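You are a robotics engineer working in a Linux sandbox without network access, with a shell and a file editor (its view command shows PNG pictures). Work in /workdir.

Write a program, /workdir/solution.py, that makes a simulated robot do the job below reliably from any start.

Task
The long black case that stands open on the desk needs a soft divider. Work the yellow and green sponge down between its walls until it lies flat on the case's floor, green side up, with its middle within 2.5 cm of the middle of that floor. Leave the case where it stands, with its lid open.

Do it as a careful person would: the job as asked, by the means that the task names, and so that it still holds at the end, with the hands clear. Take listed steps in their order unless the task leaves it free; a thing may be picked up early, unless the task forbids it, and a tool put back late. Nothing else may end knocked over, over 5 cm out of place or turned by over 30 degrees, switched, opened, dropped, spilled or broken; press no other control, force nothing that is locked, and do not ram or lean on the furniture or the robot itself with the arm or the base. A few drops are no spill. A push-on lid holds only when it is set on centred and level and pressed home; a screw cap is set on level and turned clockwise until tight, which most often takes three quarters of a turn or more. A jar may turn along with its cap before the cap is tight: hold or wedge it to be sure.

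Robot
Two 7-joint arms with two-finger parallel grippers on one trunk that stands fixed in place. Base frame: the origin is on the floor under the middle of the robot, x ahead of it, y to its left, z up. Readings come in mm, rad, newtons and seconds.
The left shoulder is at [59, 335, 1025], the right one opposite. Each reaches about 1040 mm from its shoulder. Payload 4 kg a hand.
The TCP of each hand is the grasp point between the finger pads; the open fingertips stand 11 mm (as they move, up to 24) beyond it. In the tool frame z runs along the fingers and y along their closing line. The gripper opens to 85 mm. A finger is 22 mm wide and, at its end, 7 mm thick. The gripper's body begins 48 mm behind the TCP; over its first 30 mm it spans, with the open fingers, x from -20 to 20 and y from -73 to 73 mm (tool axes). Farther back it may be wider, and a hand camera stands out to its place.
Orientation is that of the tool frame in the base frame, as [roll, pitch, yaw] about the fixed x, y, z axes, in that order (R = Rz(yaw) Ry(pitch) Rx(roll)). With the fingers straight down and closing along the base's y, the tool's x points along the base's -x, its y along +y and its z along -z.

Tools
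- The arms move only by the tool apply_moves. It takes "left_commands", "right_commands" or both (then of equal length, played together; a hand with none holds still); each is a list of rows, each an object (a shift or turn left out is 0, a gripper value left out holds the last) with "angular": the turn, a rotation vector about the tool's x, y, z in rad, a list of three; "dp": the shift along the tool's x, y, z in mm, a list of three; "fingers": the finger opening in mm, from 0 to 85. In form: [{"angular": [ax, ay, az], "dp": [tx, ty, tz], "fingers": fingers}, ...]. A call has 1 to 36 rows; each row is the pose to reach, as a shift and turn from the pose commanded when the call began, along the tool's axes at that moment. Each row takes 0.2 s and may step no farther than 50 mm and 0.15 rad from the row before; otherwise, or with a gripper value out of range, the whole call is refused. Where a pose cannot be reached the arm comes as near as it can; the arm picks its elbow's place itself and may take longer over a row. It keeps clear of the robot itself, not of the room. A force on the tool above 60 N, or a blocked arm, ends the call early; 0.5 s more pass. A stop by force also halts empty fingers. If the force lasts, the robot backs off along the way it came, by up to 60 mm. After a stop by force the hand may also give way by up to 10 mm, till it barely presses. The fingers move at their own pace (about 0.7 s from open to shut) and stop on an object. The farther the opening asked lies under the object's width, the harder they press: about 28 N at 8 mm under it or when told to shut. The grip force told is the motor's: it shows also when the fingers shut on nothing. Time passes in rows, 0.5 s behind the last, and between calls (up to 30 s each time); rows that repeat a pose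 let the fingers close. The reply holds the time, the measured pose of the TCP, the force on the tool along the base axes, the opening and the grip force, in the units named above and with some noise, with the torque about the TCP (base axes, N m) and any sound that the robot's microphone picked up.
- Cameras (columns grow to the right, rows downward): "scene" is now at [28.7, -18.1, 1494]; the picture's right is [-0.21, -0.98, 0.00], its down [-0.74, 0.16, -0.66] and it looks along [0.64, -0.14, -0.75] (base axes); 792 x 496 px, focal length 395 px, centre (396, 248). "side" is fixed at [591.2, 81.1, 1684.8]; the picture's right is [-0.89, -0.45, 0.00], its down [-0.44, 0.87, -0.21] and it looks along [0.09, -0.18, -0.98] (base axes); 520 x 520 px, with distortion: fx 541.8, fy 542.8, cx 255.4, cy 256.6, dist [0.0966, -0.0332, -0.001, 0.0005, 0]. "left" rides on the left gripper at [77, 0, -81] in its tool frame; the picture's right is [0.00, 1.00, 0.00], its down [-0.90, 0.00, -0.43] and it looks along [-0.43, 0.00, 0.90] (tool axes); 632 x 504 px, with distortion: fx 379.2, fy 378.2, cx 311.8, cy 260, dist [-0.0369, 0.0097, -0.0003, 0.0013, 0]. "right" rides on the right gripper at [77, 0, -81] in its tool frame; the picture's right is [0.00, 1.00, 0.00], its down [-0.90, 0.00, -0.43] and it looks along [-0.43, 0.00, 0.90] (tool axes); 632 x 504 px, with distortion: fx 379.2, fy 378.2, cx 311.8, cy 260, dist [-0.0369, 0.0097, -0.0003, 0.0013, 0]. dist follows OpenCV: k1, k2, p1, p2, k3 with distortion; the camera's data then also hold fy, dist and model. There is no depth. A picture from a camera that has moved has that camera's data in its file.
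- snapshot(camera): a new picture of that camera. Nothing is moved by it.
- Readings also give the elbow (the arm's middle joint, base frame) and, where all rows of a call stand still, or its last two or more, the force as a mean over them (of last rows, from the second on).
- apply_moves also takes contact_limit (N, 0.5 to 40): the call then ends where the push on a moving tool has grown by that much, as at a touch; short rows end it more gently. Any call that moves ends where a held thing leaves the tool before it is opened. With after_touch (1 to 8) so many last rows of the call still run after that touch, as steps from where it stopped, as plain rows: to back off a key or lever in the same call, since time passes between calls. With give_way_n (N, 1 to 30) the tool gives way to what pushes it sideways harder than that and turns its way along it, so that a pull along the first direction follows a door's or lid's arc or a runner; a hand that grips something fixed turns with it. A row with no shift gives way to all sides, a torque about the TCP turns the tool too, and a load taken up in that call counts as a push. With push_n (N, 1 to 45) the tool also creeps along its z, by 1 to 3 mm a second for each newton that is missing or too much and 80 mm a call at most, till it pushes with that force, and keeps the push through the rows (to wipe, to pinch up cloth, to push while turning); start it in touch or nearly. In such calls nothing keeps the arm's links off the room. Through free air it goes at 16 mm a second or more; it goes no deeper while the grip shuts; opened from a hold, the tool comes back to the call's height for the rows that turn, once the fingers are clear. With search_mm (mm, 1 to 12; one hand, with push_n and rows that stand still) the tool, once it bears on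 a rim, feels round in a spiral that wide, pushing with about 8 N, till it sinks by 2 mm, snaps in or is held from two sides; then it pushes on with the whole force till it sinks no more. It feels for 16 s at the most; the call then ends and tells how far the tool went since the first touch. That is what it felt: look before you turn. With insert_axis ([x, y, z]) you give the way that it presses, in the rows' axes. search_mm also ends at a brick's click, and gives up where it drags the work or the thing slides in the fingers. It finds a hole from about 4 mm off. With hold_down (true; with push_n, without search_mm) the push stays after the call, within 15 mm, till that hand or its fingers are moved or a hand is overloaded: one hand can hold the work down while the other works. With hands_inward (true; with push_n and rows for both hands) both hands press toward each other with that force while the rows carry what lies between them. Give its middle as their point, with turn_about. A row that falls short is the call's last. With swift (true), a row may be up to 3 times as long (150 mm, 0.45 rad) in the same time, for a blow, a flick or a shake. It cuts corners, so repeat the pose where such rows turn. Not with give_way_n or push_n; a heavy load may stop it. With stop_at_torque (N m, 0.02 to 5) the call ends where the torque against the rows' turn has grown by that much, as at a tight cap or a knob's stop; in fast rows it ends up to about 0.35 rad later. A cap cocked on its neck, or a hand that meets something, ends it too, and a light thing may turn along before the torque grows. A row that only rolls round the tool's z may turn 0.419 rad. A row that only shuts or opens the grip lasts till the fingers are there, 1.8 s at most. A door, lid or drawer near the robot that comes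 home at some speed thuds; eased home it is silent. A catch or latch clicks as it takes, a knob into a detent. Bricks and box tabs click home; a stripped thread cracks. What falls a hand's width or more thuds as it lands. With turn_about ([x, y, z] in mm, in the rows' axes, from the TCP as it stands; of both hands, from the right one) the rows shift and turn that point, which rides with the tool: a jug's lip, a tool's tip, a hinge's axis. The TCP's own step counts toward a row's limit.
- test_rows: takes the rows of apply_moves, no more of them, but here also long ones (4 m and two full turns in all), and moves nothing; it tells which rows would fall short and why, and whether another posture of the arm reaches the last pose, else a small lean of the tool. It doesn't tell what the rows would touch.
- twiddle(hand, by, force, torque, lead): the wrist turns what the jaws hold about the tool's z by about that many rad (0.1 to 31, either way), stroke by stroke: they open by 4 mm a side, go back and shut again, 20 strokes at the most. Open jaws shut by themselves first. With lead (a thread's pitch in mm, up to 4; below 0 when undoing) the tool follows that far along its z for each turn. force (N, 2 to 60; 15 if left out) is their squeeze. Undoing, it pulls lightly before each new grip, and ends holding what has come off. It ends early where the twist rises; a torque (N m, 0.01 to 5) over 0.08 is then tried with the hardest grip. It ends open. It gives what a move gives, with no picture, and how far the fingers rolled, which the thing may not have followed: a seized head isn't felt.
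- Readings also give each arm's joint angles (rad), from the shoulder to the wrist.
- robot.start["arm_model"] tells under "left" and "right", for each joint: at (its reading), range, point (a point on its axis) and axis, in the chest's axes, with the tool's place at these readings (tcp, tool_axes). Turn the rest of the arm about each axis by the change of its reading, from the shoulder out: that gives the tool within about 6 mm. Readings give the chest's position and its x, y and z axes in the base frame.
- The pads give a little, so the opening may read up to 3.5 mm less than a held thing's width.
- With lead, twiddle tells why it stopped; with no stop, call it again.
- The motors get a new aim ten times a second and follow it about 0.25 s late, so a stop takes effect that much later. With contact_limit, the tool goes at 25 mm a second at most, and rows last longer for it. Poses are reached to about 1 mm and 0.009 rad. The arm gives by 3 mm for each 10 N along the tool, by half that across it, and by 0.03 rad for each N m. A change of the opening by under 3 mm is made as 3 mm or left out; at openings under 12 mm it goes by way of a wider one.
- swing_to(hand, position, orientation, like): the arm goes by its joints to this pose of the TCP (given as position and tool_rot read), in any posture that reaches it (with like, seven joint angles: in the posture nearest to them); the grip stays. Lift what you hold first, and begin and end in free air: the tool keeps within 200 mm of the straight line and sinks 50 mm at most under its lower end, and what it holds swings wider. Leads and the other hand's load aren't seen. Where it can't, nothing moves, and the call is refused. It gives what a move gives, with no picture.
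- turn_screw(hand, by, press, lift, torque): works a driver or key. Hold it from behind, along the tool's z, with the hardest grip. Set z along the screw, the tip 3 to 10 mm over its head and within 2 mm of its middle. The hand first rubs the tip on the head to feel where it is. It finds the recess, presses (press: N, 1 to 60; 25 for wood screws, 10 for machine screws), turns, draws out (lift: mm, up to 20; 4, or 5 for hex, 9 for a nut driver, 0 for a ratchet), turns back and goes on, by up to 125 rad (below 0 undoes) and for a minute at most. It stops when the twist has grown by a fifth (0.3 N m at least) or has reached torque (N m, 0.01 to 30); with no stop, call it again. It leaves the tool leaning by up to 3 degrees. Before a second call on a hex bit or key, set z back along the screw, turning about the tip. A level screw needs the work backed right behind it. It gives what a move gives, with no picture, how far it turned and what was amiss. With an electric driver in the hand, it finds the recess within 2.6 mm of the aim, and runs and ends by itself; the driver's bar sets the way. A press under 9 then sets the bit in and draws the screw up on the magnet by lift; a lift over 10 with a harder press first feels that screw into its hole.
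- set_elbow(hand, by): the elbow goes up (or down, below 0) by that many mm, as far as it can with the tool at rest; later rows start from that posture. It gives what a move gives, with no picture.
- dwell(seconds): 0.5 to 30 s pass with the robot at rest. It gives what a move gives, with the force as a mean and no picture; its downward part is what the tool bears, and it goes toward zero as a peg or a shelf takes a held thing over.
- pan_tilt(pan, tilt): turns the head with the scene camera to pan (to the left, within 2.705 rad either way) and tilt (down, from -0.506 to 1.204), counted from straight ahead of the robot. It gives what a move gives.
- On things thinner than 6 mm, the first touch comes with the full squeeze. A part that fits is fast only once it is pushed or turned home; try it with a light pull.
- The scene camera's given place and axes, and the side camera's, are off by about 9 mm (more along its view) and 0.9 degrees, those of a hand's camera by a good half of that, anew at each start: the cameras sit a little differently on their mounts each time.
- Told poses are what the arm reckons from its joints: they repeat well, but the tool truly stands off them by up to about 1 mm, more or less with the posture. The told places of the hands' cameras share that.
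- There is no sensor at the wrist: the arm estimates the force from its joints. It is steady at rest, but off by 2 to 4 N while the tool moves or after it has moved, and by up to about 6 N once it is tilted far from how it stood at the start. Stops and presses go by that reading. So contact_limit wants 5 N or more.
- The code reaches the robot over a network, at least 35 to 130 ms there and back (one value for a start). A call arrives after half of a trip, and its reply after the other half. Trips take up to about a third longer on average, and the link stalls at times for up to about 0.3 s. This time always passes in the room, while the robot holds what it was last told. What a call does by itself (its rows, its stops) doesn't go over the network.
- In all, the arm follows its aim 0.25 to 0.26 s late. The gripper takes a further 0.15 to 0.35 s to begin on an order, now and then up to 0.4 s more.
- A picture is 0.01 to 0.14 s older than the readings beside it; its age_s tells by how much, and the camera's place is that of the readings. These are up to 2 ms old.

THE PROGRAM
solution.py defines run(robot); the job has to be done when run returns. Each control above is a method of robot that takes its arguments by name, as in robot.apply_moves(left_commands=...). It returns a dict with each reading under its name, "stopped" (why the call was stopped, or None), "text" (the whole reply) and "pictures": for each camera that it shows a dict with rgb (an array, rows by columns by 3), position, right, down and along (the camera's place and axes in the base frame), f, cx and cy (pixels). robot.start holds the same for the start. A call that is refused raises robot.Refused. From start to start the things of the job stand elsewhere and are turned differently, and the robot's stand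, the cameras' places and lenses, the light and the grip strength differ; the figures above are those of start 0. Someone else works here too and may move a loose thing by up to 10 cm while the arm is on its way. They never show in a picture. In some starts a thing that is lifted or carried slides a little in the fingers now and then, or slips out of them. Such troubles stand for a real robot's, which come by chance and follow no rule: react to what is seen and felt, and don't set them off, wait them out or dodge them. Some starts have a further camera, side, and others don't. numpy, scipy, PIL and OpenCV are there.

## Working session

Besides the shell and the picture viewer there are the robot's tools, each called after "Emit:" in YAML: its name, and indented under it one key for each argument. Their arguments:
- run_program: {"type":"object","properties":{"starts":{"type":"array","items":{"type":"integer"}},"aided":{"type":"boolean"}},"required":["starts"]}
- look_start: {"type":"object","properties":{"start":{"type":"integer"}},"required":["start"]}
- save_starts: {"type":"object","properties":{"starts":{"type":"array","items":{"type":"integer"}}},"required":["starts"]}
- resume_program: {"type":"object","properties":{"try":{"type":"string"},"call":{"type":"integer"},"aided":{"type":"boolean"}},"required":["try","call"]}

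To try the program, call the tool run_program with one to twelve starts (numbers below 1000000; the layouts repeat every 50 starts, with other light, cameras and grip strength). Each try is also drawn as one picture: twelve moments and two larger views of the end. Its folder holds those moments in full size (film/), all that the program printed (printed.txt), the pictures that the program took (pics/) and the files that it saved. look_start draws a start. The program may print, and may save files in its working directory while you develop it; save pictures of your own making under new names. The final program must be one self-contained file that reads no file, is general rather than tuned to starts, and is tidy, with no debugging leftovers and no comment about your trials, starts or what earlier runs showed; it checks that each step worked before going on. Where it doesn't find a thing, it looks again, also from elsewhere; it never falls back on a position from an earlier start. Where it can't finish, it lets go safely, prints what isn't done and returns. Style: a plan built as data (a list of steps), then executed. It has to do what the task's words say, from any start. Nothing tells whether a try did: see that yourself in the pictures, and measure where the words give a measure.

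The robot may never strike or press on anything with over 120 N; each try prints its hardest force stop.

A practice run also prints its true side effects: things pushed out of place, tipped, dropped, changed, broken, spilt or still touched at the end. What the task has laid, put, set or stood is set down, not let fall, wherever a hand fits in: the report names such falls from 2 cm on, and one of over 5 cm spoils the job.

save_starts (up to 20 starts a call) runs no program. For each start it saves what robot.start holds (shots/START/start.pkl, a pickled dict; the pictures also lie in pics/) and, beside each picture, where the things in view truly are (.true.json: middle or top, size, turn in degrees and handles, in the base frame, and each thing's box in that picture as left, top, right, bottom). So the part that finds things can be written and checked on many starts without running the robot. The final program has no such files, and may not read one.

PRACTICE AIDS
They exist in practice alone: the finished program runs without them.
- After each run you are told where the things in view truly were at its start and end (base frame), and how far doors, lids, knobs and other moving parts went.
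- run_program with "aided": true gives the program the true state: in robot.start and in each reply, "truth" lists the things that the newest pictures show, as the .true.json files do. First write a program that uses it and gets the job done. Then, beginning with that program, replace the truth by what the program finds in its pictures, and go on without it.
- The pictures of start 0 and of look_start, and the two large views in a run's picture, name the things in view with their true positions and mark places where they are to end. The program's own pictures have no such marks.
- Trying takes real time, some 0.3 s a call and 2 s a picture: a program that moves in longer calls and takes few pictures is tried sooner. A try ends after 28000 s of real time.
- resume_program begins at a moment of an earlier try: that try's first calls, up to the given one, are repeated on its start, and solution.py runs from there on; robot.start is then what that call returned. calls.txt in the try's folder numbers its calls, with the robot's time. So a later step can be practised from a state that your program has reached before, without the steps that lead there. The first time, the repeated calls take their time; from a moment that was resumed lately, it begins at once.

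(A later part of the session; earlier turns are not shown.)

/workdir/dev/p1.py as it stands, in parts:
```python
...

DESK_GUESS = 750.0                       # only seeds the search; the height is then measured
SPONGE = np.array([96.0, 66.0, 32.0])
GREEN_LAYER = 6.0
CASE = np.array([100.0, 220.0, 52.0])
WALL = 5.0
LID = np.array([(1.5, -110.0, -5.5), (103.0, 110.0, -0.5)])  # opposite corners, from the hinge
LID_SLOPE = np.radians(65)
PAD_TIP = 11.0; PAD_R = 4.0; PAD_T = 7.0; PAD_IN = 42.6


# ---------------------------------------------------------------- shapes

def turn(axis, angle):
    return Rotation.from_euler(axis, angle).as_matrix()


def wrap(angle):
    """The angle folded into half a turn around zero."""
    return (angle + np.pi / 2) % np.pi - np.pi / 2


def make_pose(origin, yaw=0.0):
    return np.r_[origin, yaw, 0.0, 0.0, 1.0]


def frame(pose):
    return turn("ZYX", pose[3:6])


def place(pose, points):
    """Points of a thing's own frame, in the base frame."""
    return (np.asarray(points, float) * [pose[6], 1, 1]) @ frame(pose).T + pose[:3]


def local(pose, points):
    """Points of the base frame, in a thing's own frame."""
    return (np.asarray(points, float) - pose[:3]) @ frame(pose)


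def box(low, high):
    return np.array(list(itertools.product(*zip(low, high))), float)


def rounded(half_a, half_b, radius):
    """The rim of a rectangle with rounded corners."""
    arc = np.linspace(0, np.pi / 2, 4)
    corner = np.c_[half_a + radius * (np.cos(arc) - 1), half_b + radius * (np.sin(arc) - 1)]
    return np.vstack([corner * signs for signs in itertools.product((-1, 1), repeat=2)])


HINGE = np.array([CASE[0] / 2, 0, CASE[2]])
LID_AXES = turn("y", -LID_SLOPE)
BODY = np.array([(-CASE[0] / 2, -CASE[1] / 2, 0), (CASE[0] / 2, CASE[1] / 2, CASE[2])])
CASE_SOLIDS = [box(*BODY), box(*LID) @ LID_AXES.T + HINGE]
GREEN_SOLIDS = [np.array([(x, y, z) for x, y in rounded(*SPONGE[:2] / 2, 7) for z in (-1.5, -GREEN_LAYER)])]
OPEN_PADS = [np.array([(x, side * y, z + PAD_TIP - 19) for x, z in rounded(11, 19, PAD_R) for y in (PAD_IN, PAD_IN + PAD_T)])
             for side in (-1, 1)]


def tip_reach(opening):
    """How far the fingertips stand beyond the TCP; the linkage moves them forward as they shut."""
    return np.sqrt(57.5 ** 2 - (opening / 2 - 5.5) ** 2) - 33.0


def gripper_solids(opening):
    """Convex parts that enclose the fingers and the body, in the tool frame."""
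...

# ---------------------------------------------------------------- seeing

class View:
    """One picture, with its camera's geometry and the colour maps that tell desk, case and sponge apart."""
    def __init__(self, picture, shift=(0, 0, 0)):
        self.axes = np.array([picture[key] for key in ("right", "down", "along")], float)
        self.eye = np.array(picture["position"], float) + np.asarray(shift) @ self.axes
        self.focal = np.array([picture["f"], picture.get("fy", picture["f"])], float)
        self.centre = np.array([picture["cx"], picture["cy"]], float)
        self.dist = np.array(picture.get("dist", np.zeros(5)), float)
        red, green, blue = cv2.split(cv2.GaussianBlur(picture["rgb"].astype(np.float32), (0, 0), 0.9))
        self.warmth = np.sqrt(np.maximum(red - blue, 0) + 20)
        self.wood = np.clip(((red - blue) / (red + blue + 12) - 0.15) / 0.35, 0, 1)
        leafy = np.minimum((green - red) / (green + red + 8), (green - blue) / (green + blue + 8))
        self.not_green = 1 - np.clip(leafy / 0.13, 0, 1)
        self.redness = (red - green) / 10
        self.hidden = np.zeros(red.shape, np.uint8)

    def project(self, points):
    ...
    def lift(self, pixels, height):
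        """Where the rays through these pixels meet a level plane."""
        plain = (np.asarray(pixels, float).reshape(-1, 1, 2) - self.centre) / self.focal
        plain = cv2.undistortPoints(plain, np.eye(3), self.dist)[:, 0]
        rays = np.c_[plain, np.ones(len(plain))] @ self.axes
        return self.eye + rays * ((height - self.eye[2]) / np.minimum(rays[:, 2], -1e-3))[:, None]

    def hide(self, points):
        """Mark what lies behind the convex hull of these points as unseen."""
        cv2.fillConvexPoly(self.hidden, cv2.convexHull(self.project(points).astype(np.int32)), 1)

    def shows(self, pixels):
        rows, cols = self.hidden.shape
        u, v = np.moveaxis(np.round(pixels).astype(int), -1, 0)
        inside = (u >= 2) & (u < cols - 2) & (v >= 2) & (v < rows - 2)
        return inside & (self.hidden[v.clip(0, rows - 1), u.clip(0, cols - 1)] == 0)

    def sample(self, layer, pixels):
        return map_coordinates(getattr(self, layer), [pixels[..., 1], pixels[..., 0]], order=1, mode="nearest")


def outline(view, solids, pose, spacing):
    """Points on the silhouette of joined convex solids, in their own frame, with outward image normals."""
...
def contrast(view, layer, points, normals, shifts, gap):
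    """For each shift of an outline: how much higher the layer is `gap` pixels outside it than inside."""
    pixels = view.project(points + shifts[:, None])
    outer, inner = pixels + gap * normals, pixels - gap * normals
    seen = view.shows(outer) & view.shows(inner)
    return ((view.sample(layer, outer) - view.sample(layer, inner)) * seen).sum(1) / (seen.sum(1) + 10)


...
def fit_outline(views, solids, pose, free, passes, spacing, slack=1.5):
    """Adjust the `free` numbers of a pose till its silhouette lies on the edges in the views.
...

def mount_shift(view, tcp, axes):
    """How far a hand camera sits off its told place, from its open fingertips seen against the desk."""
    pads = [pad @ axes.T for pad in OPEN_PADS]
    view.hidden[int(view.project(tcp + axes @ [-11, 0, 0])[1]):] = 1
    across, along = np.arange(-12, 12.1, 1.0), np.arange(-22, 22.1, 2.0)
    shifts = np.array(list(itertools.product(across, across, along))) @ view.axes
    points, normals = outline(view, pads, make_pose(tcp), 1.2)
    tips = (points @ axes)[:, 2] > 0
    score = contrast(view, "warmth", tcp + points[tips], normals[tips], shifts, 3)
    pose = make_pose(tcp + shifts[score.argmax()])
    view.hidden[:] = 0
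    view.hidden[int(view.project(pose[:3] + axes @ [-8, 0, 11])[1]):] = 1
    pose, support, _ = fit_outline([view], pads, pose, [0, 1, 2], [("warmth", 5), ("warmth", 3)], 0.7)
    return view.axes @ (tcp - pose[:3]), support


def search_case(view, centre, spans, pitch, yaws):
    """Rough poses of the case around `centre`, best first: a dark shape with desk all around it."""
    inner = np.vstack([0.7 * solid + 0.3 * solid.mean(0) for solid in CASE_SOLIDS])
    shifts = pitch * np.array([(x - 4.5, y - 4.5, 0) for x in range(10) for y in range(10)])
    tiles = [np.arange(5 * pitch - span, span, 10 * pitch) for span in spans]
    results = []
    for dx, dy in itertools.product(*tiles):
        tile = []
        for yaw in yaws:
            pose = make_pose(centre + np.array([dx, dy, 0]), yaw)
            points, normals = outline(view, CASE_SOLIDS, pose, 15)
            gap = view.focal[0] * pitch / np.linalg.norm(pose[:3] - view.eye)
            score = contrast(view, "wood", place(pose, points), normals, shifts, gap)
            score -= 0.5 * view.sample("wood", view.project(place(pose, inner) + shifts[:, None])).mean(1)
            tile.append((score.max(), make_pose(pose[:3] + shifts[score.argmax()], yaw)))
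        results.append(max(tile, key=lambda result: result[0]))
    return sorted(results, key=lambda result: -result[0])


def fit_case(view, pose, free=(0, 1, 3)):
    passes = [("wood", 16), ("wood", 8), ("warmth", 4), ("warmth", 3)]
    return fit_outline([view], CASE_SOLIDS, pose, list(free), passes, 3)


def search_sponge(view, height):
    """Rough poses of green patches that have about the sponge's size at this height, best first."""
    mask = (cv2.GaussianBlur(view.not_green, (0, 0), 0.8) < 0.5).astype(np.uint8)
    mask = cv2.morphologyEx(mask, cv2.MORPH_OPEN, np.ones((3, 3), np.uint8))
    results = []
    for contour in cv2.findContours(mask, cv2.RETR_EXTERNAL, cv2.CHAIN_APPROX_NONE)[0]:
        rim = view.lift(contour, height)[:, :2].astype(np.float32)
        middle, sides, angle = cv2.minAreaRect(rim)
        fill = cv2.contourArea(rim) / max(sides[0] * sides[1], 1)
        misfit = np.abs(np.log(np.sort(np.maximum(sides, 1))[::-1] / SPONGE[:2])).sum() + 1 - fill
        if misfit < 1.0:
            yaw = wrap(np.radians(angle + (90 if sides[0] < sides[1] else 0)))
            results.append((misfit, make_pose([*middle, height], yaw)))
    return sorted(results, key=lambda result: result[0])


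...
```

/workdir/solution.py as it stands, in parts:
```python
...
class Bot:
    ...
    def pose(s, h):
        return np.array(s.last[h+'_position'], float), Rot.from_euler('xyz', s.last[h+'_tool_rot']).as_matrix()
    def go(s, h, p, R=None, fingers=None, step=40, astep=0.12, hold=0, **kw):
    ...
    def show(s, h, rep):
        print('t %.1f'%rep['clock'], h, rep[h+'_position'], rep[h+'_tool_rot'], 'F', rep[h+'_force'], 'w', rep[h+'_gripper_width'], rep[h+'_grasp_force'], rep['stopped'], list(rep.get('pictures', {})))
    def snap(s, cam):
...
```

```bash
cd /workdir; python3 - <<'EOF'
s=open('dev/p1.py').read()
a=s.index('DESK_GUESS'); b=s.index('# ---------------------------------------------------------------- shapes')
s=s[:a]+'''DESK_GUESS = 750.0                     # only seeds the search; the height is then measured
SPONGE = np.array([96.0, 66.0, 32.0])
CASE = np.array([100.0, 220.0, 52.0])
WALL = 5.0                             # thickness of the case's walls and floor
LID_SLOPE = np.radians(65)
SEATED = WALL + SPONGE[2]              # height of the green face over the desk when the job is done

REST_JOINTS = [-0.15, 0.17, -0.05, 1.95, -0.1, 0.6, 0.3]
LEANS = np.radians(np.arange(25, 66))  # how far a hand may lean forward from the vertical
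STEEPEST_IN_CASE = np.radians(49)      # beyond this the knuckles meet the front wall too early
CRUISE = 185.0                         # height of the TCP over the desk that clears the lid
OPEN, AROUND, GRIP, PRESS = 85.0, 78.0, 42.0, 28.0  # finger openings
FORE = -2.5                            # the sponge enters a little nearer the front wall than the lid
SETBACKS = 8                           # how often the plan may go back to an earlier step


class Setback(Exception):
    """A step has not worked. `resume` is the step to go on from, or None if there is no way on."""

    def __init__(self, reason, resume="survey"):
        super().__init__(reason)
        self.resume = resume


'''+s[b:]
a=s.index('HINGE = np'); b=s.index('def tip_reach')
s=s[:a]+'''HINGE = np.array([CASE[0] / 2, 0, CASE[2]])
LID_AXES = turn("y", -LID_SLOPE)
BODY = np.array([(-49.5, -109.0, 0.0), (49.5, 109.0, 51.0)])  # opposite corners, less the rounded edges
LID = np.array([(0.6, -109.0, -4.5), (103.7, 109.0, -0.7)])   # the same in the lid's axes, from the hinge
CASE_SOLIDS = [box(*BODY), box(*LID) @ LID_AXES.T + HINGE]
SPONGE_SOLID = box(-SPONGE * [0.5, 0.5, 1], SPONGE * [0.5, 0.5, 0])
GREEN_SOLIDS = [np.array([(x, y, z) for x, y in rounded(47.1, 32.2, 7.3) for z in (-1.5, -6.0)])]
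OPEN_PADS = [np.array([(x, side * y, z - 8.2) for x, z in rounded(10.7, 19, 4.5) for y in (42.5, 48.9)])
             for side in (-1, 1)]


'''+s[b:]
a=s.index('# ---------------------------------------------------------------- seeing')
s=s[:a]+'''def skin(solids):
    """Points spread over convex solids: their corners and points between each two of them."""
    return np.array([a + share * (b - a) for solid in solids for a, b in itertools.combinations(solid, 2)
                     for share in np.linspace(0, 1, 5)])


def case_gap(case, points):
    """The least distance from these points to the case's body, taken as solid, and to its lid."""
    def gap(bounds, spots):
        return np.linalg.norm(spots - np.clip(spots, *bounds), axis=1).min()

    spots = local(case, points)
    return min(gap(BODY, spots), gap(LID, (spots - HINGE) @ LID_AXES))


def leaning(lean, heading=0.0):
    """Tool axes with the fingers down and forward, closing across the heading, and the camera on top."""
    return turn("z", heading) @ turn("y", -lean) @ np.diag([1.0, -1.0, -1.0])


'''+s[a:]
a=s.index('def mount_shift'); b=s.index('def search_case')
s=s[:a]+'''def mount_shift(view, tcp, axes):
    """How far a hand camera sits off its told place, from its open fingertips seen against the desk."""
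    pads = [pad @ axes.T for pad in OPEN_PADS]
    across, along = np.arange(-13, 13.1, 1.0), np.arange(-26, 26.1, 2.0)
    shifts = np.array(list(itertools.product(across, across, along))) @ view.axes
    points, normals = outline(view, pads, make_pose(tcp), 1.2)
    tips = (points @ axes)[:, 2] > 3
    score = contrast(view, "warmth", tcp + points[tips], normals[tips], shifts, 3)
    pose = make_pose(tcp + shifts[score.argmax()])
    view.hidden[int(view.project(pose[:3] + axes @ [0, 0, 11])[1]):] = 1
    pose, support, _ = fit_outline([view], pads, pose, [0, 1, 2], [("warmth", 5), ("warmth", 3)], 0.7)
    return view.axes @ (tcp - pose[:3]), support


'''+s[b:]
a=s.index('def search_sponge')
s=s[:a]+'''def case_has_left(view, pose):
    """Whether bare desk shows where the case's opening and lid should be."""
    opening = [(x, y, CASE[2]) for x in np.linspace(-40, 40, 9) for y in np.linspace(-100, 100, 21)]
    lid = np.array([(x, y, 0) for x in np.linspace(15, 95, 9) for y in np.linspace(-100, 100, 21)])
    pixels = view.project(place(pose, np.vstack([opening, lid @ LID_AXES.T + HINGE])))
    return np.sum(view.sample("wood", pixels[view.shows(pixels)]) > 0.8) > 12


def search_sponge(view, height, case):
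    """Rough poses, best first, of green patches of the sponge's size that lie on the desk or at the case."""
    mask = (cv2.GaussianBlur(view.not_green, (0, 0), 0.8) < 0.5).astype(np.uint8)
    mask = cv2.morphologyEx(mask, cv2.MORPH_OPEN, np.ones((3, 3), np.uint8))
    ring = np.array([(65 * np.cos(a), 50 * np.sin(a), 0) for a in np.linspace(0, 2 * np.pi, 24)])
    results = []
    for contour in cv2.findContours(mask, cv2.RETR_EXTERNAL, cv2.CHAIN_APPROX_NONE)[0]:
        rim = view.lift(contour, height)[:, :2].astype(np.float32)
        middle, sides, angle = cv2.minAreaRect(rim)
        fill = cv2.contourArea(rim) / max(sides[0] * sides[1], 1)
        misfit = np.abs(np.log(np.sort(np.maximum(sides, 1))[::-1] / SPONGE[:2])).sum() + 1 - fill
        pose = make_pose([*middle, height], wrap(np.radians(angle + (90 if sides[0] < sides[1] else 0))))
        if case_gap(case, [pose[:3]]) > 40:
            around = view.project(place(pose, ring))
            misfit += 1 - np.median(np.r_[view.sample("wood", around[view.shows(around)]), 0])
        if misfit < 1.0:
            results.append((misfit + np.linalg.norm(pose[:2] - case[:2]) / 1000, pose))
    return [pose for _, pose in sorted(results, key=lambda result: result[0])]


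def fit_sponge(views, pose, free=(0, 1, 3), reach=14):
    passes = [("not_green", reach), ("not_green", reach / 2), ("not_green", 5), ("redness", 4)]
    return fit_outline(views, GREEN_SOLIDS, pose, list(free), passes, 2, slack=2.5)
'''
open('dev/p1.py','w').write(s)
EOF
cat > dev/p2.py <<'EOF'


# ---------------------------------------------------------------- moving

class Arm:
    """One arm, with its hand and that hand's camera."""

    def __init__(self, job, name):
        self.job, self.name = job, name
        start = job.robot.start
        model = start["arm_model"][name]
        shoulder, elbow, wrist = np.array(model["point"], float)[[1, 3, 5]]
        self.shoulder = shoulder @ np.array(start["chest axes"]) + start["chest position"]
        self.span = np.linalg.norm(elbow - shoulder) + np.linalg.norm(wrist - elbow) - 17
        self.hand_length = np.linalg.norm(model["tcp"] - wrist)
        self.rest = np.array([520, 1.1 * self.shoulder[1], 1000])
        camera = start["pictures"][name]
        self.eye = (camera["position"] - self.tcp) @ self.axes
        self.along, self.down = camera["along"] @ self.axes, camera["down"] @ self.axes
        self.mount = None

    def reading(self, key):
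        return self.job.readings[f"{self.name}_{key}"]

    @property
    def tcp(self):
        return np.array(self.reading("position"), float)

    @property
    def axes(self):
        return turn("xyz", self.reading("tool_rot"))

    def reaches(self, tcp, axes):
        return np.linalg.norm(tcp - self.hand_length * axes[:, 2] - self.shoulder) <= self.span

    def play(self, rows, **limits):
        self.job.readings = self.job.robot.apply_moves(**{f"{self.name}_commands": rows}, **limits)
        return self.job.readings["stopped"]

    def grip(self, opening):
        if abs(self.reading("gripper_width") - opening) > 1.5:
            self.play([{"fingers": opening}])

    def slide(self, tcp, axes, step, **limits):
        """One straight move with two rows to settle; gives the reason if it was stopped."""
        shift = (tcp - self.tcp) @ self.axes
        swing = Rotation.from_matrix(self.axes.T @ axes).as_rotvec()
        count = int(np.clip(np.ceil(max(np.linalg.norm(shift) / step, np.linalg.norm(swing) / 0.12)), 1, 34))
        shares = np.minimum(np.arange(1, count + 3) / count, 1)
        return self.play([{"dp": (share * shift).tolist(), "angular": (share * swing).tolist()}
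                          for share in shares], **limits)

    def move(self, tcp, axes=None, step=35, within=4.0):
        """A straight move through free air, repeated if it ends more than `within` off."""
        axes = self.axes if axes is None else axes
        for _ in range(2):
            stopped = self.slide(tcp, axes, step)
            if stopped:
                raise Setback(f"the {self.name} hand was stopped: {stopped}")
            if np.linalg.norm(self.tcp - tcp) <= within:
                return
        if np.linalg.norm(self.tcp - tcp) > 6:
            raise Setback(f"the {self.name} hand fell short of its aim")

    def lower(self, tcp, axes, force):
        """A slow move that ends early at this force; gives the height by which it fell short."""
        self.slide(tcp, axes, 5, contact_limit=force)
        return self.tcp[2] - tcp[2]

    def rise(self, height):
        """Go straight up to this height, leaning further if the arm cannot reach it otherwise."""
        tcp = np.r_[self.tcp[:2], height]
        if self.tcp[2] < height - 5:
            options = [self.axes @ turn("y", more) for more in np.radians(np.arange(0, 30))]
            self.move(tcp, next((axes for axes in options if self.reaches(tcp, axes)), self.axes), 20)

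    def travel(self, tcp, axes):
        """Go to a pose by a way that passes over the lid."""
        cruise = self.job.case[2] + CRUISE
        self.rise(cruise)
        above = np.r_[tcp[:2], max(tcp[2], cruise)]
        if above[2] > tcp[2] + 5:
            options = [axes @ turn("y", more) for more in np.radians(np.arange(0, 30))]
            self.move(above, next((option for option in options if self.reaches(above, option)), axes))
        self.move(tcp, axes)

    def park(self):
        if np.linalg.norm(self.tcp - self.rest) > 20:
            self.travel(self.rest, leaning(LEANS[0]))

    def take_turn(self):
        """Clear the desk of the other hand."""
        for arm in self.job.arms:
            if arm is not self:
                arm.park()

    def viewpoint(self, target, heading, height, below):
        """The least leaning pose from which the camera, `height` over a target, sees it `below` its axis."""
        for lean in LEANS:
            axes = leaning(lean, heading)
            ray = axes @ (self.along + np.tan(below) * self.down)
            tcp = target + ray * height / ray[2] - axes @ self.eye
            if self.reaches(tcp, axes):
                return tcp, axes
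        raise Setback(f"the {self.name} hand cannot get over what it has to look at", None)

    def look(self):
        """A picture of the hand's camera, corrected for its mount and with the gripper masked."""
        view = View(self.job.picture(self.name), np.zeros(3) if self.mount is None else self.mount)
        for solid in gripper_solids(self.reading("gripper_width")):
            view.hide(self.tcp + solid @ self.axes.T)
        return view


class Hold:
    """How the sponge sits in a hand: the tool's place and axes in the sponge's frame."""

    def __init__(self, arm, lean, raised):
        self.arm, self.lean = arm, lean
        self.offset = np.array([-12 * np.sin(lean), 0, raised])
        self.axes = leaning(lean)

    def tool(self, sponge):
        """The tool's pose that goes with this pose of the sponge."""
        return place(sponge, self.offset), frame(sponge) @ self.axes

    def sponge(self):
        """The sponge's pose that goes with the tool's pose now."""
        axes = self.arm.axes @ self.axes.T
        return np.r_[self.arm.tcp - axes @ self.offset, Rotation.from_matrix(axes).as_euler("ZYX"), 1.0]


class Job:
    """The robot and what is known so far."""

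    def __init__(self, robot):
        self.robot, self.readings = robot, robot.start
        self.arms = [Arm(self, name) for name in ("left", "right")]
        self.case = make_pose([0, 0, DESK_GUESS])
        self.sponge = None
        self.overview = None    # the picture that the case was found in, and its pose by that picture
        self.hold = None
        self.stage = None       # where to put the sponge down if it must change hands or be turned
        self.trail = []         # the poses that the held sponge has been carried through

    def picture(self, camera):
        return self.robot.snapshot(camera=camera)["pictures"][camera]

    def in_case(self, x, y, z):
        """A level pose of the sponge, lying across the case, at this place of the case's frame."""
        return make_pose(place(self.case, [x, y, z]), self.case[3])

    def over_case(self, y=0.0):
        return self.in_case(FORE, y, CASE[2] + SPONGE[2] + 14)

    def nearest_arm(self, point):
        return min(self.arms, key=lambda arm: np.linalg.norm(point[:2] - arm.shoulder[:2]))


# ---------------------------------------------------------------- finding

def overviews(job):
    """Pictures of the desk from ever other places: the head's first, then the hands'."""
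    for pan, tilt in ((0, 0.75), (0.3, 0.65), (-0.3, 0.65)):
        job.readings = job.robot.pan_tilt(pan=pan, tilt=tilt)
        yield View(job.picture("scene"))
    for arm in job.arms:
        for share in (0.2, 1.0):
            arm.travel(np.array([680, share * arm.shoulder[1], 1050]), leaning(np.radians(45)))
            yield arm.look()
        arm.park()


def measure_case(job, arm):
    """Measure the case from above. At a hand's first look, its fingertips show how its camera is mounted."""
    arm.take_turn()
    arm.grip(OPEN)
    brightest = 0
    for aim in (-74, -70, -62, -80, -68):
        spot = place(job.case, [aim, 0, 0])
        arm.travel(*arm.viewpoint(spot, job.case[3], 285, np.radians(13)))
        picture = job.picture(arm.name)
        if arm.mount is None:
            tips = View(picture)
            tips.warmth = brightest = np.maximum(brightest, tips.warmth)
            shift, support = mount_shift(tips, arm.tcp, arm.axes)
            arm.mount = shift if support > 0.75 else None
        view = arm.view(picture)
        yaws = job.case[3] + np.radians(np.arange(-30, 31, 5))
        rough = search_case(view, job.case[:3], (105, 105), 7, yaws)[0][1]
        pose, support, length = fit_case(view, rough, (0, 1, 2, 3))
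        moved = np.linalg.norm(pose[:2] - job.case[:2])
        if support > 0.6:
            job.case = pose
            if arm.mount is not None and length > 400 and moved < 30:
                return view
    raise Setback("the case could not be measured")


def measure_sponge(job, arm, view):
    """The sponge's pose in space, from this view and one more from beside it."""
    inward = np.sign(arm.shoulder[1] - arm.tcp[1])
    arm.move(arm.tcp + [-5, 60 * inward, 0])
    views = [view, arm.look()]
    matches = []
    for height in job.case[2] + np.arange(25, 100, 5):
        first, second = (search_sponge(each, height, job.case)[:1] for each in views)
        if first and second:
            matches.append((np.linalg.norm(first[0][:2] - second[0][:2]), first[0]))
    if not matches:
        raise Setback("the sponge is not where it was expected")
    pose, support, _ = fit_sponge(views, min(matches, key=lambda match: match[0])[1], range(7))
    if support < 0.5:
        raise Setback("the sponge's green face could not be measured")
    return pose


def check_hold(job):
    """Make sure that the sponge is in the hand, and learn from its far end how it sits there."""
    hold = job.hold
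    view, expected = hold.arm.look(), hold.sponge()
    gripper = view.hidden.copy()
    view.hidden[int(view.project(place(expected, [26, 0, 0]))[1]):] = 1
    seen, support, _ = fit_sponge([view], expected, (0, 1, 2, 3), reach=30)
    view.hidden = gripper
    if hold.arm.reading("grasp_force") < 1.5 and support < 0.5:
        job.trail = []
        raise Setback("the sponge is not in the hand")
    slid = local(expected, seen[:3])
    if support < 0.4 or np.abs(slid).max() > 14 or abs(seen[3] - expected[3]) > 0.2:
        raise Setback("the sponge sits badly in the hand")
    view.hide(place(seen, SPONGE_SOLID * 1.1))
    return view, seen - expected


# ---------------------------------------------------------------- planning

def direct_hold(job, sponge):
    """The most upright hold with which one hand can both take the sponge and put it into the case."""
    for lean, arm, pose in itertools.product(LEANS[LEANS <= STEEPEST_IN_CASE], job.arms, both_ways(sponge)):
        hold = workable_hold(job, arm, lean, pose, job.over_case(), (0, 3, 6))
        if hold:
            return hold, pose
    return None


def both_ways(sponge, twists=(0,)):
    """The sponge's pose named from either end, and turned by twists that the shutting fingers take out."""
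    for twist, end in itertools.product(twists, (0, np.pi)):
        axes = frame(sponge) @ turn("z", end + twist)
        if axes[0, 0] > -0.3:
            yield np.r_[sponge[:3], Rotation.from_matrix(axes).as_euler("ZYX"), 1.0]


def workable_hold(job, arm, lean, source, goal, heights):
    """A hold that is in reach at both poses, as deep as keeps the gripper off the case; or None."""
    for raised in heights:
        hold = Hold(arm, lean, raised)
        tcp, axes = hold.tool(source)
        if not (arm.reaches(tcp + [0, 0, 65], axes) and arm.reaches(*hold.tool(goal))):
            return None
        if source[2] > job.case[2] + SPONGE[2] + 4 and case_gap(job.case, [source[:3]]) < 45:
            return hold
        if all(case_gap(job.case, tcp + skin(gripper_solids(opening)) @ axes.T) > 2 for opening in (AROUND, 60, GRIP)):
            return hold
    return None


def free_spots(job):
    """Poses beside the case where the overview shows room for the sponge, its own place counted as free."""
    view, case = job.overview
    patch = np.array([(x, y, 0) for x in np.linspace(-62, 62, 9) for y in np.linspace(-55, 55, 9)])
    for side, y, x in itertools.product((1, -1), (200, 235), (-15, 5)):
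        spots = patch + [x, side * y, 0]
        bare = view.sample("wood", view.project(place(case, spots))) > 0.5
        own = np.abs(local(job.sponge, place(job.case, spots))[:, :2] - [15, 0]) < [85, 55]
        if np.all(bare | own.all(1)):
            for yaw in np.radians([0, 20, -20, 40, -40]):
                yield make_pose(place(job.case, [x, side * y, SPONGE[2]]), job.case[3] + yaw)


def staging_hold(job):
    """A hold, and a spot to put the sponge down, from where a direct hold is possible."""
    stages = [(way[0].lean, spot) for spot in free_spots(job) for way in [direct_hold(job, spot)] if way]
    sources = list(both_ways(job.sponge, np.radians([0, 15, -15])))
    for _, spot in sorted(stages, key=lambda stage: stage[0]):
        for pose, lean, arm in itertools.product(sources, LEANS[::2], job.arms):
            hold = workable_hold(job, arm, lean, pose, spot + [0, 0, 25, 0, 0, 0, 0], (0, 3, 6, 9))
            if hold:
                return hold, pose, spot
    raise Setback("no hand can take the sponge where it lies", None)


def clear_route(job, goal):
    """The lowest way for the held sponge to `goal`, as poses, that keeps it and the gripper off the case."""
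    hold, start = job.hold, job.hold.sponge()
    load = np.vstack([skin([SPONGE_SOLID]), hold.offset + skin(gripper_solids(GRIP)) @ hold.axes.T])
    for height in (start[2], job.over_case()[2], job.case[2] + CRUISE + 10):
        first, last = (np.r_[pose[:2], max(height, start[2]), pose[3:]] for pose in (start, goal))
        way = [first + share * (last - first) for share in np.linspace(0, 1, 20)]
        if min(case_gap(job.case, place(pose, load)) for pose in way) > 4:
            return [first, last, goal]
    raise Setback("there is no clear way to carry the sponge")


def carry(job, poses):
    for pose in poses:
        tcp, axes = job.hold.tool(pose)
        if np.linalg.norm(tcp - job.hold.arm.tcp) > 1.5 or np.abs(axes - job.hold.arm.axes).max() > 0.02:
            job.trail.append(job.hold.sponge())
            job.hold.arm.move(tcp, axes, step=20, within=1.5)


def let_go(job):
    """Put a held sponge back down by the way it came, open the hand and take it up."""
    if job.hold is None:
        return
    hold, trail = job.hold, job.trail
    job.hold, job.trail = None, []
    if hold.arm.reading("grasp_force") >= 1.5:
        for pose in trail[:0:-1]:
            hold.arm.slide(*hold.tool(pose), 20)
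        for pose in trail[:1]:
            hold.arm.lower(*hold.tool(pose), 10)
    hold.arm.grip(AROUND)
    hold.arm.rise(job.case[2] + CRUISE)


# ---------------------------------------------------------------- the steps

def ready(job):
    """Bring both hands to the sides, out of the head's view, with their cameras on top."""
    orientation = Rotation.from_matrix(leaning(LEANS[0])).as_euler("xyz").tolist()
    for arm in job.arms:
        job.readings = job.robot.swing_to(hand=arm.name, position=arm.rest.tolist(),
                                          orientation=orientation, like=REST_JOINTS)
        if np.linalg.norm(arm.tcp - arm.rest) > 20:
            raise Setback(f"the {arm.name} hand did not get ready", "ready")


def survey(job):
    """Find the case and the sponge roughly."""
    for arm in job.arms:
        arm.park()
    job.overview = None
    for view in overviews(job):
        if job.overview is None:
            yaws = np.radians(np.arange(-60, 61, 10))
            score, rough = search_case(view, np.array([800, 0, job.case[2]]), (300, 600), 10, yaws)[0]
            if score < 0.4:
                continue
            job.case = fit_case(view, rough)[0]
            job.overview = view, job.case
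        found = search_sponge(view, job.case[2] + SPONGE[2], job.case)
        if found:
            job.sponge = found[0]
            return
    raise Setback(f"the {'sponge' if job.overview else 'case'} is nowhere to be seen", None)


def measure(job):
    """Measure both things from above, with the hand that is likely to take the sponge."""
    way = direct_hold(job, make_pose(job.sponge[:3], job.case[3]))
    arm = way[0].arm if way else job.nearest_arm(job.sponge)
    before = job.case
    measure_case(job, arm)
    job.sponge[2] += job.case[2] - before[2]
    for _ in range(3):
        arm = arm if arm.reaches(job.sponge[:3] + [0, 0, 120], leaning(LEANS[-1])) else job.nearest_arm(job.sponge)
        arm.take_turn()
        arm.travel(*arm.viewpoint(job.sponge[:3], 0.0, 260, np.radians(3)))
        view = arm.look()
        found = search_sponge(view, job.case[2] + SPONGE[2], job.case)
        if not found:
            break
        pose, support, _ = fit_sponge([view], found[0])
        moved, job.sponge = np.linalg.norm(pose[:2] - job.sponge[:2]), pose
        if moved < 45:
            if support < 0.75 or case_gap(job.case, place(pose, skin([SPONGE_SOLID * 0.9]))) == 0:
                job.sponge = measure_sponge(job, arm, view)
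            return
    raise Setback("the sponge is not where it was seen")


def take(job):
    """Grip the sponge by its long sides and lift it a little."""
    if is_wedged(job):
        return "press"
    hold, source, job.stage = (*direct_hold(job, job.sponge), None) if direct_hold(job, job.sponge) else staging_hold(job)
    arm = hold.arm
    if arm.mount is None:
        measure_case(job, arm)
    arm.take_turn()
    tcp, axes = hold.tool(source)
    arm.travel(tcp + [0, 0, 45], axes)
    arm.grip(AROUND if abs(wrap(source[3] - job.sponge[3])) < 0.1 else OPEN)
    for above, allowed in ((45, 10), (0, 4)):
        if above == 0 and arm.lower(*hold.tool(source), 10) > 5:
            raise Setback("the fingers met something on their way down")
        seen, support, _ = fit_sponge([arm.look()], job.sponge)
        if support < 0.5 or np.linalg.norm(seen[:2] - job.sponge[:2]) > allowed:
            raise Setback("the sponge has moved")
        source, job.sponge = source + seen - job.sponge, seen
    job.hold = hold
    arm.grip(GRIP)
    carry(job, [source + [0, 0, 20, 0, 0, 0, 0]])
    job.trail = [source]
    check_hold(job)
    return "restage" if job.stage is not None else "bring"


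def restage(job):
    """Put the sponge down beside the case, where it can be taken for the case."""
    arm = job.hold.arm
    carry(job, clear_route(job, job.stage + [0, 0, 20, 0, 0, 0, 0]))
    check_hold(job)
    job.trail, job.sponge = [job.stage], job.stage
    let_go(job)
    return "measure"


def bring(job):
    """Line the sponge up with the case's length, then take it along that line, clear of the lid."""
    carry(job, clear_route(job, job.over_case(local(job.case, job.hold.sponge()[:3])[1])))
    view, _ = check_hold(job)
    overview, case = job.overview
    if case_has_left(view, job.case) or case_has_left(View(job.picture("scene")), case):
        raise Setback("the case has moved")
    carry(job, [job.over_case()])


def wedge(job):
    """Centre the sponge between the walls, push it down till its middle is on the floor, and let go."""
    hold, arm = job.hold, job.hold.arm
    for _ in range(3):
        view, slid = check_hold(job)
        pose, support, _ = fit_case(view, job.case)
        if support < 0.4 or case_has_left(view, pose):
            raise Setback("the case has moved")
        job.case = pose
        slid[2] = 0
        error = job.over_case() - slid - hold.sponge()
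        carry(job, [job.over_case() - slid])
        if np.linalg.norm(error[:2]) < 4:
            break
    tcp, axes = hold.tool(job.in_case(FORE, 0, SEATED) - slid)
    knuckle = (gripper_solids(GRIP)[0] @ axes.T)[:, 2].min()
    tcp[2] = max(tcp[2], job.case[2] + CASE[2] + 5 - knuckle)
    if arm.lower(tcp, axes, 20) > 12:
        raise Setback("the sponge would not go down between the walls")
    job.trail = []
    let_go(job)


def is_wedged(job):
    """Whether the sponge lies across the case, near enough to its middle to be pressed down there."""
    x, y, _ = local(job.case, job.sponge[:3])
    return abs(x) < 15 and abs(y) < 20 and abs(wrap(job.sponge[3] - job.case[3])) < 0.2


def press_end(job, arm, lean, end):
    """Press one end of the sponge (-1 front, 1 back) onto the floor with both fingertips."""
    axes = leaning(lean, job.case[3])
    edge = axes @ [-11, 0, tip_reach(PRESS) - 1]
    inside, depth = CASE[0] / 2 - WALL - 4.5, SEATED - 10
    x = inside - 22 * np.cos(lean) if end > 0 else (CASE[2] - depth) * np.tan(lean) - inside
    y = local(job.case, job.sponge[:3])[1]
    arm.move(place(job.case, [x, y, CASE[2] + 45]) - edge, axes)
    pose, support, _ = fit_case(arm.look(), job.case)
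    if support < 0.4:
        raise Setback("the case has moved")
    job.case = pose
    arm.move(place(job.case, [x, y, CASE[2] + 28]) - edge, axes, within=1.5)
    arm.lower(place(job.case, [x, y, depth]) - edge, axes, 14)
    arm.move(arm.tcp + [0, 0, 55], axes, step=12)


def press(job):
    """Press the sponge's ends down in turn till the camera shows it flat on the floor."""
    arm = job.nearest_arm(job.case)
    for rounds in range(5):
        job.sponge = measure_sponge(job, arm, measure_case(job, arm))
        if not is_wedged(job):
            raise Setback("the sponge does not lie across the case's middle", "take")
        heights = local(job.case, place(job.sponge, SPONGE_SOLID[1::2]))[:, 2] - SEATED
        if rounds and heights.max() < 4:
            off = np.linalg.norm(local(job.case, job.sponge[:3])[:2])
            print(f"The sponge lies flat across the case, {off:.0f} mm from the middle of its floor.")
            return
        far = place(job.case, [25, 0, CASE[2] + 75])
        lean = next((lean for lean in LEANS if arm.reaches(far, leaning(lean, job.case[3]))), LEANS[-1])
        arm.grip(PRESS)
        for end in (-1, 1, -1, 1):
            press_end(job, arm, lean, end)
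    raise Setback("the sponge does not stay down", None)


def withdraw(job):
    for arm in job.arms:
        arm.park()


# Each step goes on to the next, unless it names another.
PLAN = [
    ("ready", ready),
    ("survey", survey),
    ("measure", measure),
    ("take", take),
    ("restage", restage),
    ("bring", bring),
    ("wedge", wedge),
    ("press", press),
    ("withdraw", withdraw),
]


def run(robot):
    job = Job(robot)
    names = [name for name, _ in PLAN]
    index = setbacks = 0
    while index < len(PLAN):
        name, step = PLAN[index]
        try:
            following = step(job)
        except (Setback, robot.Refused) as trouble:
            setbacks += 1
            following = getattr(trouble, "resume", "survey")
            print(f"{name}: {trouble}")
            let_go(job)
            if following is None or setbacks > SETBACKS:
                print("Not done: the sponge does not lie flat in the middle of the case.")
                withdraw(job)
                return
        index = names.index(following) if following else index + 1
EOF
python3 - <<'EOF'
s=open('/workdir/dev/p2.py').read()
s=s.replace('''    def look(self):
        """A picture of the hand's camera, corrected for its mount and with the gripper masked."""
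        view = View(self.job.picture(self.name), np.zeros(3) if self.mount is None else self.mount)
''','''    def look(self):
        return self.view(self.job.picture(self.name))

    def view(self, picture):
        """A picture just taken by the hand's camera, corrected for its mount and with the gripper masked."""
        view = View(picture, np.zeros(3) if self.mount is None else self.mount)
''')
open('/workdir/dev/p2.py','w').write(s)
EOF
cat > dev/dbg.py <<'EOF'


# ---- debug wrappers
np.set_printoptions(precision=1, suppress=True, linewidth=160)
_U = np.array([1, 1, 1, 57.3, 57.3, 57.3, 96])
_LOG = []
def _log(*a):
    _LOG.append(' '.join(str(x) for x in a))
def _wrap(name, fmt):
    f = globals()[name]
    def g(*a, **k):
        r = f(*a, **k); _log('   ', name, fmt(r)); return r
    globals()[name] = g
for _n in ('fit_case', 'fit_sponge'): _wrap(_n, lambda r: '%s %.2f %d' % (r[0] * _U, r[1], r[2]))
_wrap('mount_shift', lambda r: '%s %.2f' % r)
_wrap('check_hold', lambda r: r[1] * _U)
_wrap('case_has_left', lambda r: r)
def _step(name, f):
    def g(job):
        _log(name, 't=%.0f' % job.readings['clock'])
        try:
            return f(job)
        except Exception as e:
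            _log('!!', repr(e)); raise
        finally:
            if job.hold: _log('    hold', job.hold.arm.name, '%.0f' % np.degrees(job.hold.lean), job.hold.offset, job.hold.arm.reading('grasp_force'))
            for t in job.readings.get('truth', []):
                if t['name'] == 'sponge': _log('    TRUE sponge', t['centre'], t['top_z'])
                if t['name'] == 'microphone case inside': _log('    TRUE case', t['top'], t['yaw'])
            open('log.txt', 'w').write('\n'.join(_LOG) + '\n')
    return g
PLAN = [(n, _step(n, f)) for n, f in PLAN]
EOF
cat dev/p1.py dev/p2.py dev/dbg.py > solution.py; python3 -c "import solution"
```

```text
(no output)
```

Emit:
run_program:
  starts: [1,17]

```text
start 1: the program ran to its end; ended at 116 s after 68 calls; force stops 0; side effects: none; picture: runs/008_start1/film.png
truly, at the start (base frame, mm): sponge middle [802.0, 162.0, 766.0]; microphone case inside top [850.0, -100.0, 755.0], turned -90.0 degrees
truly, at the end (base frame, mm): sponge middle [844.0, -99.0, 771.0]; microphone case inside top [844.0, -100.0, 755.0], turned -90.0 degrees
truly, parts that move: microphone case lid turns from 0 (shut) to 115 (open) degrees: 115 at the start, 115 to 115 on the way, 115 at the end; tape stop key slides from 0 (shut) to 4 (open) mm: -0 at the start, -0 to -0 on the way, -0 at the end; tape play key slides from 0 (shut) to 4 (open) mm: -0 at the start, -0 to -0 on the way, -0 at the end; top grey drawer unit drawer slides from 0 (shut) to 455 (open) mm: 0 at the start, 0 to 0 on the way, 0 at the end; tape rewind key slides from 0 (shut) to 4 (open) mm: -0 at the start, -0 to -0 on the way, -0 at the end
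The sponge lies flat across the case, 3 mm from the middle of its floor.

start 17: the program ran to its end; ended at 352 s after 219 calls; force stops 0; side effects: none; picture: runs/008_start17/film.png
truly, at the start (base frame, mm): sponge middle [798.0, 117.0, 766.0]; microphone case inside top [800.0, -50.0, 755.0], turned -90.0 degrees; microphone case middle [800.0, -50.0, 776.0], turned -90.0 degrees
truly, at the end (base frame, mm): sponge middle [798.0, 116.0, 766.0]; microphone case inside top [800.0, -50.0, 755.0], turned -90.0 degrees
truly, parts that move: microphone case lid turns from 0 (shut) to 115 (open) degrees: 115 at the start, 115 to 115 on the way, 115 at the end
take: the sponge sits badly in the hand
take: the sponge sits badly in the hand
take: the sponge sits badly in the hand
take: the sponge sits badly in the hand
take: the sponge sits badly in the hand
take: the sponge sits badly in the hand
take: the sponge sits badly in the hand
take: the sponge sits badly in the hand
take: the sponge sits badly in the hand
Not done: the sponge does not lie flat in the middle of the case.
```

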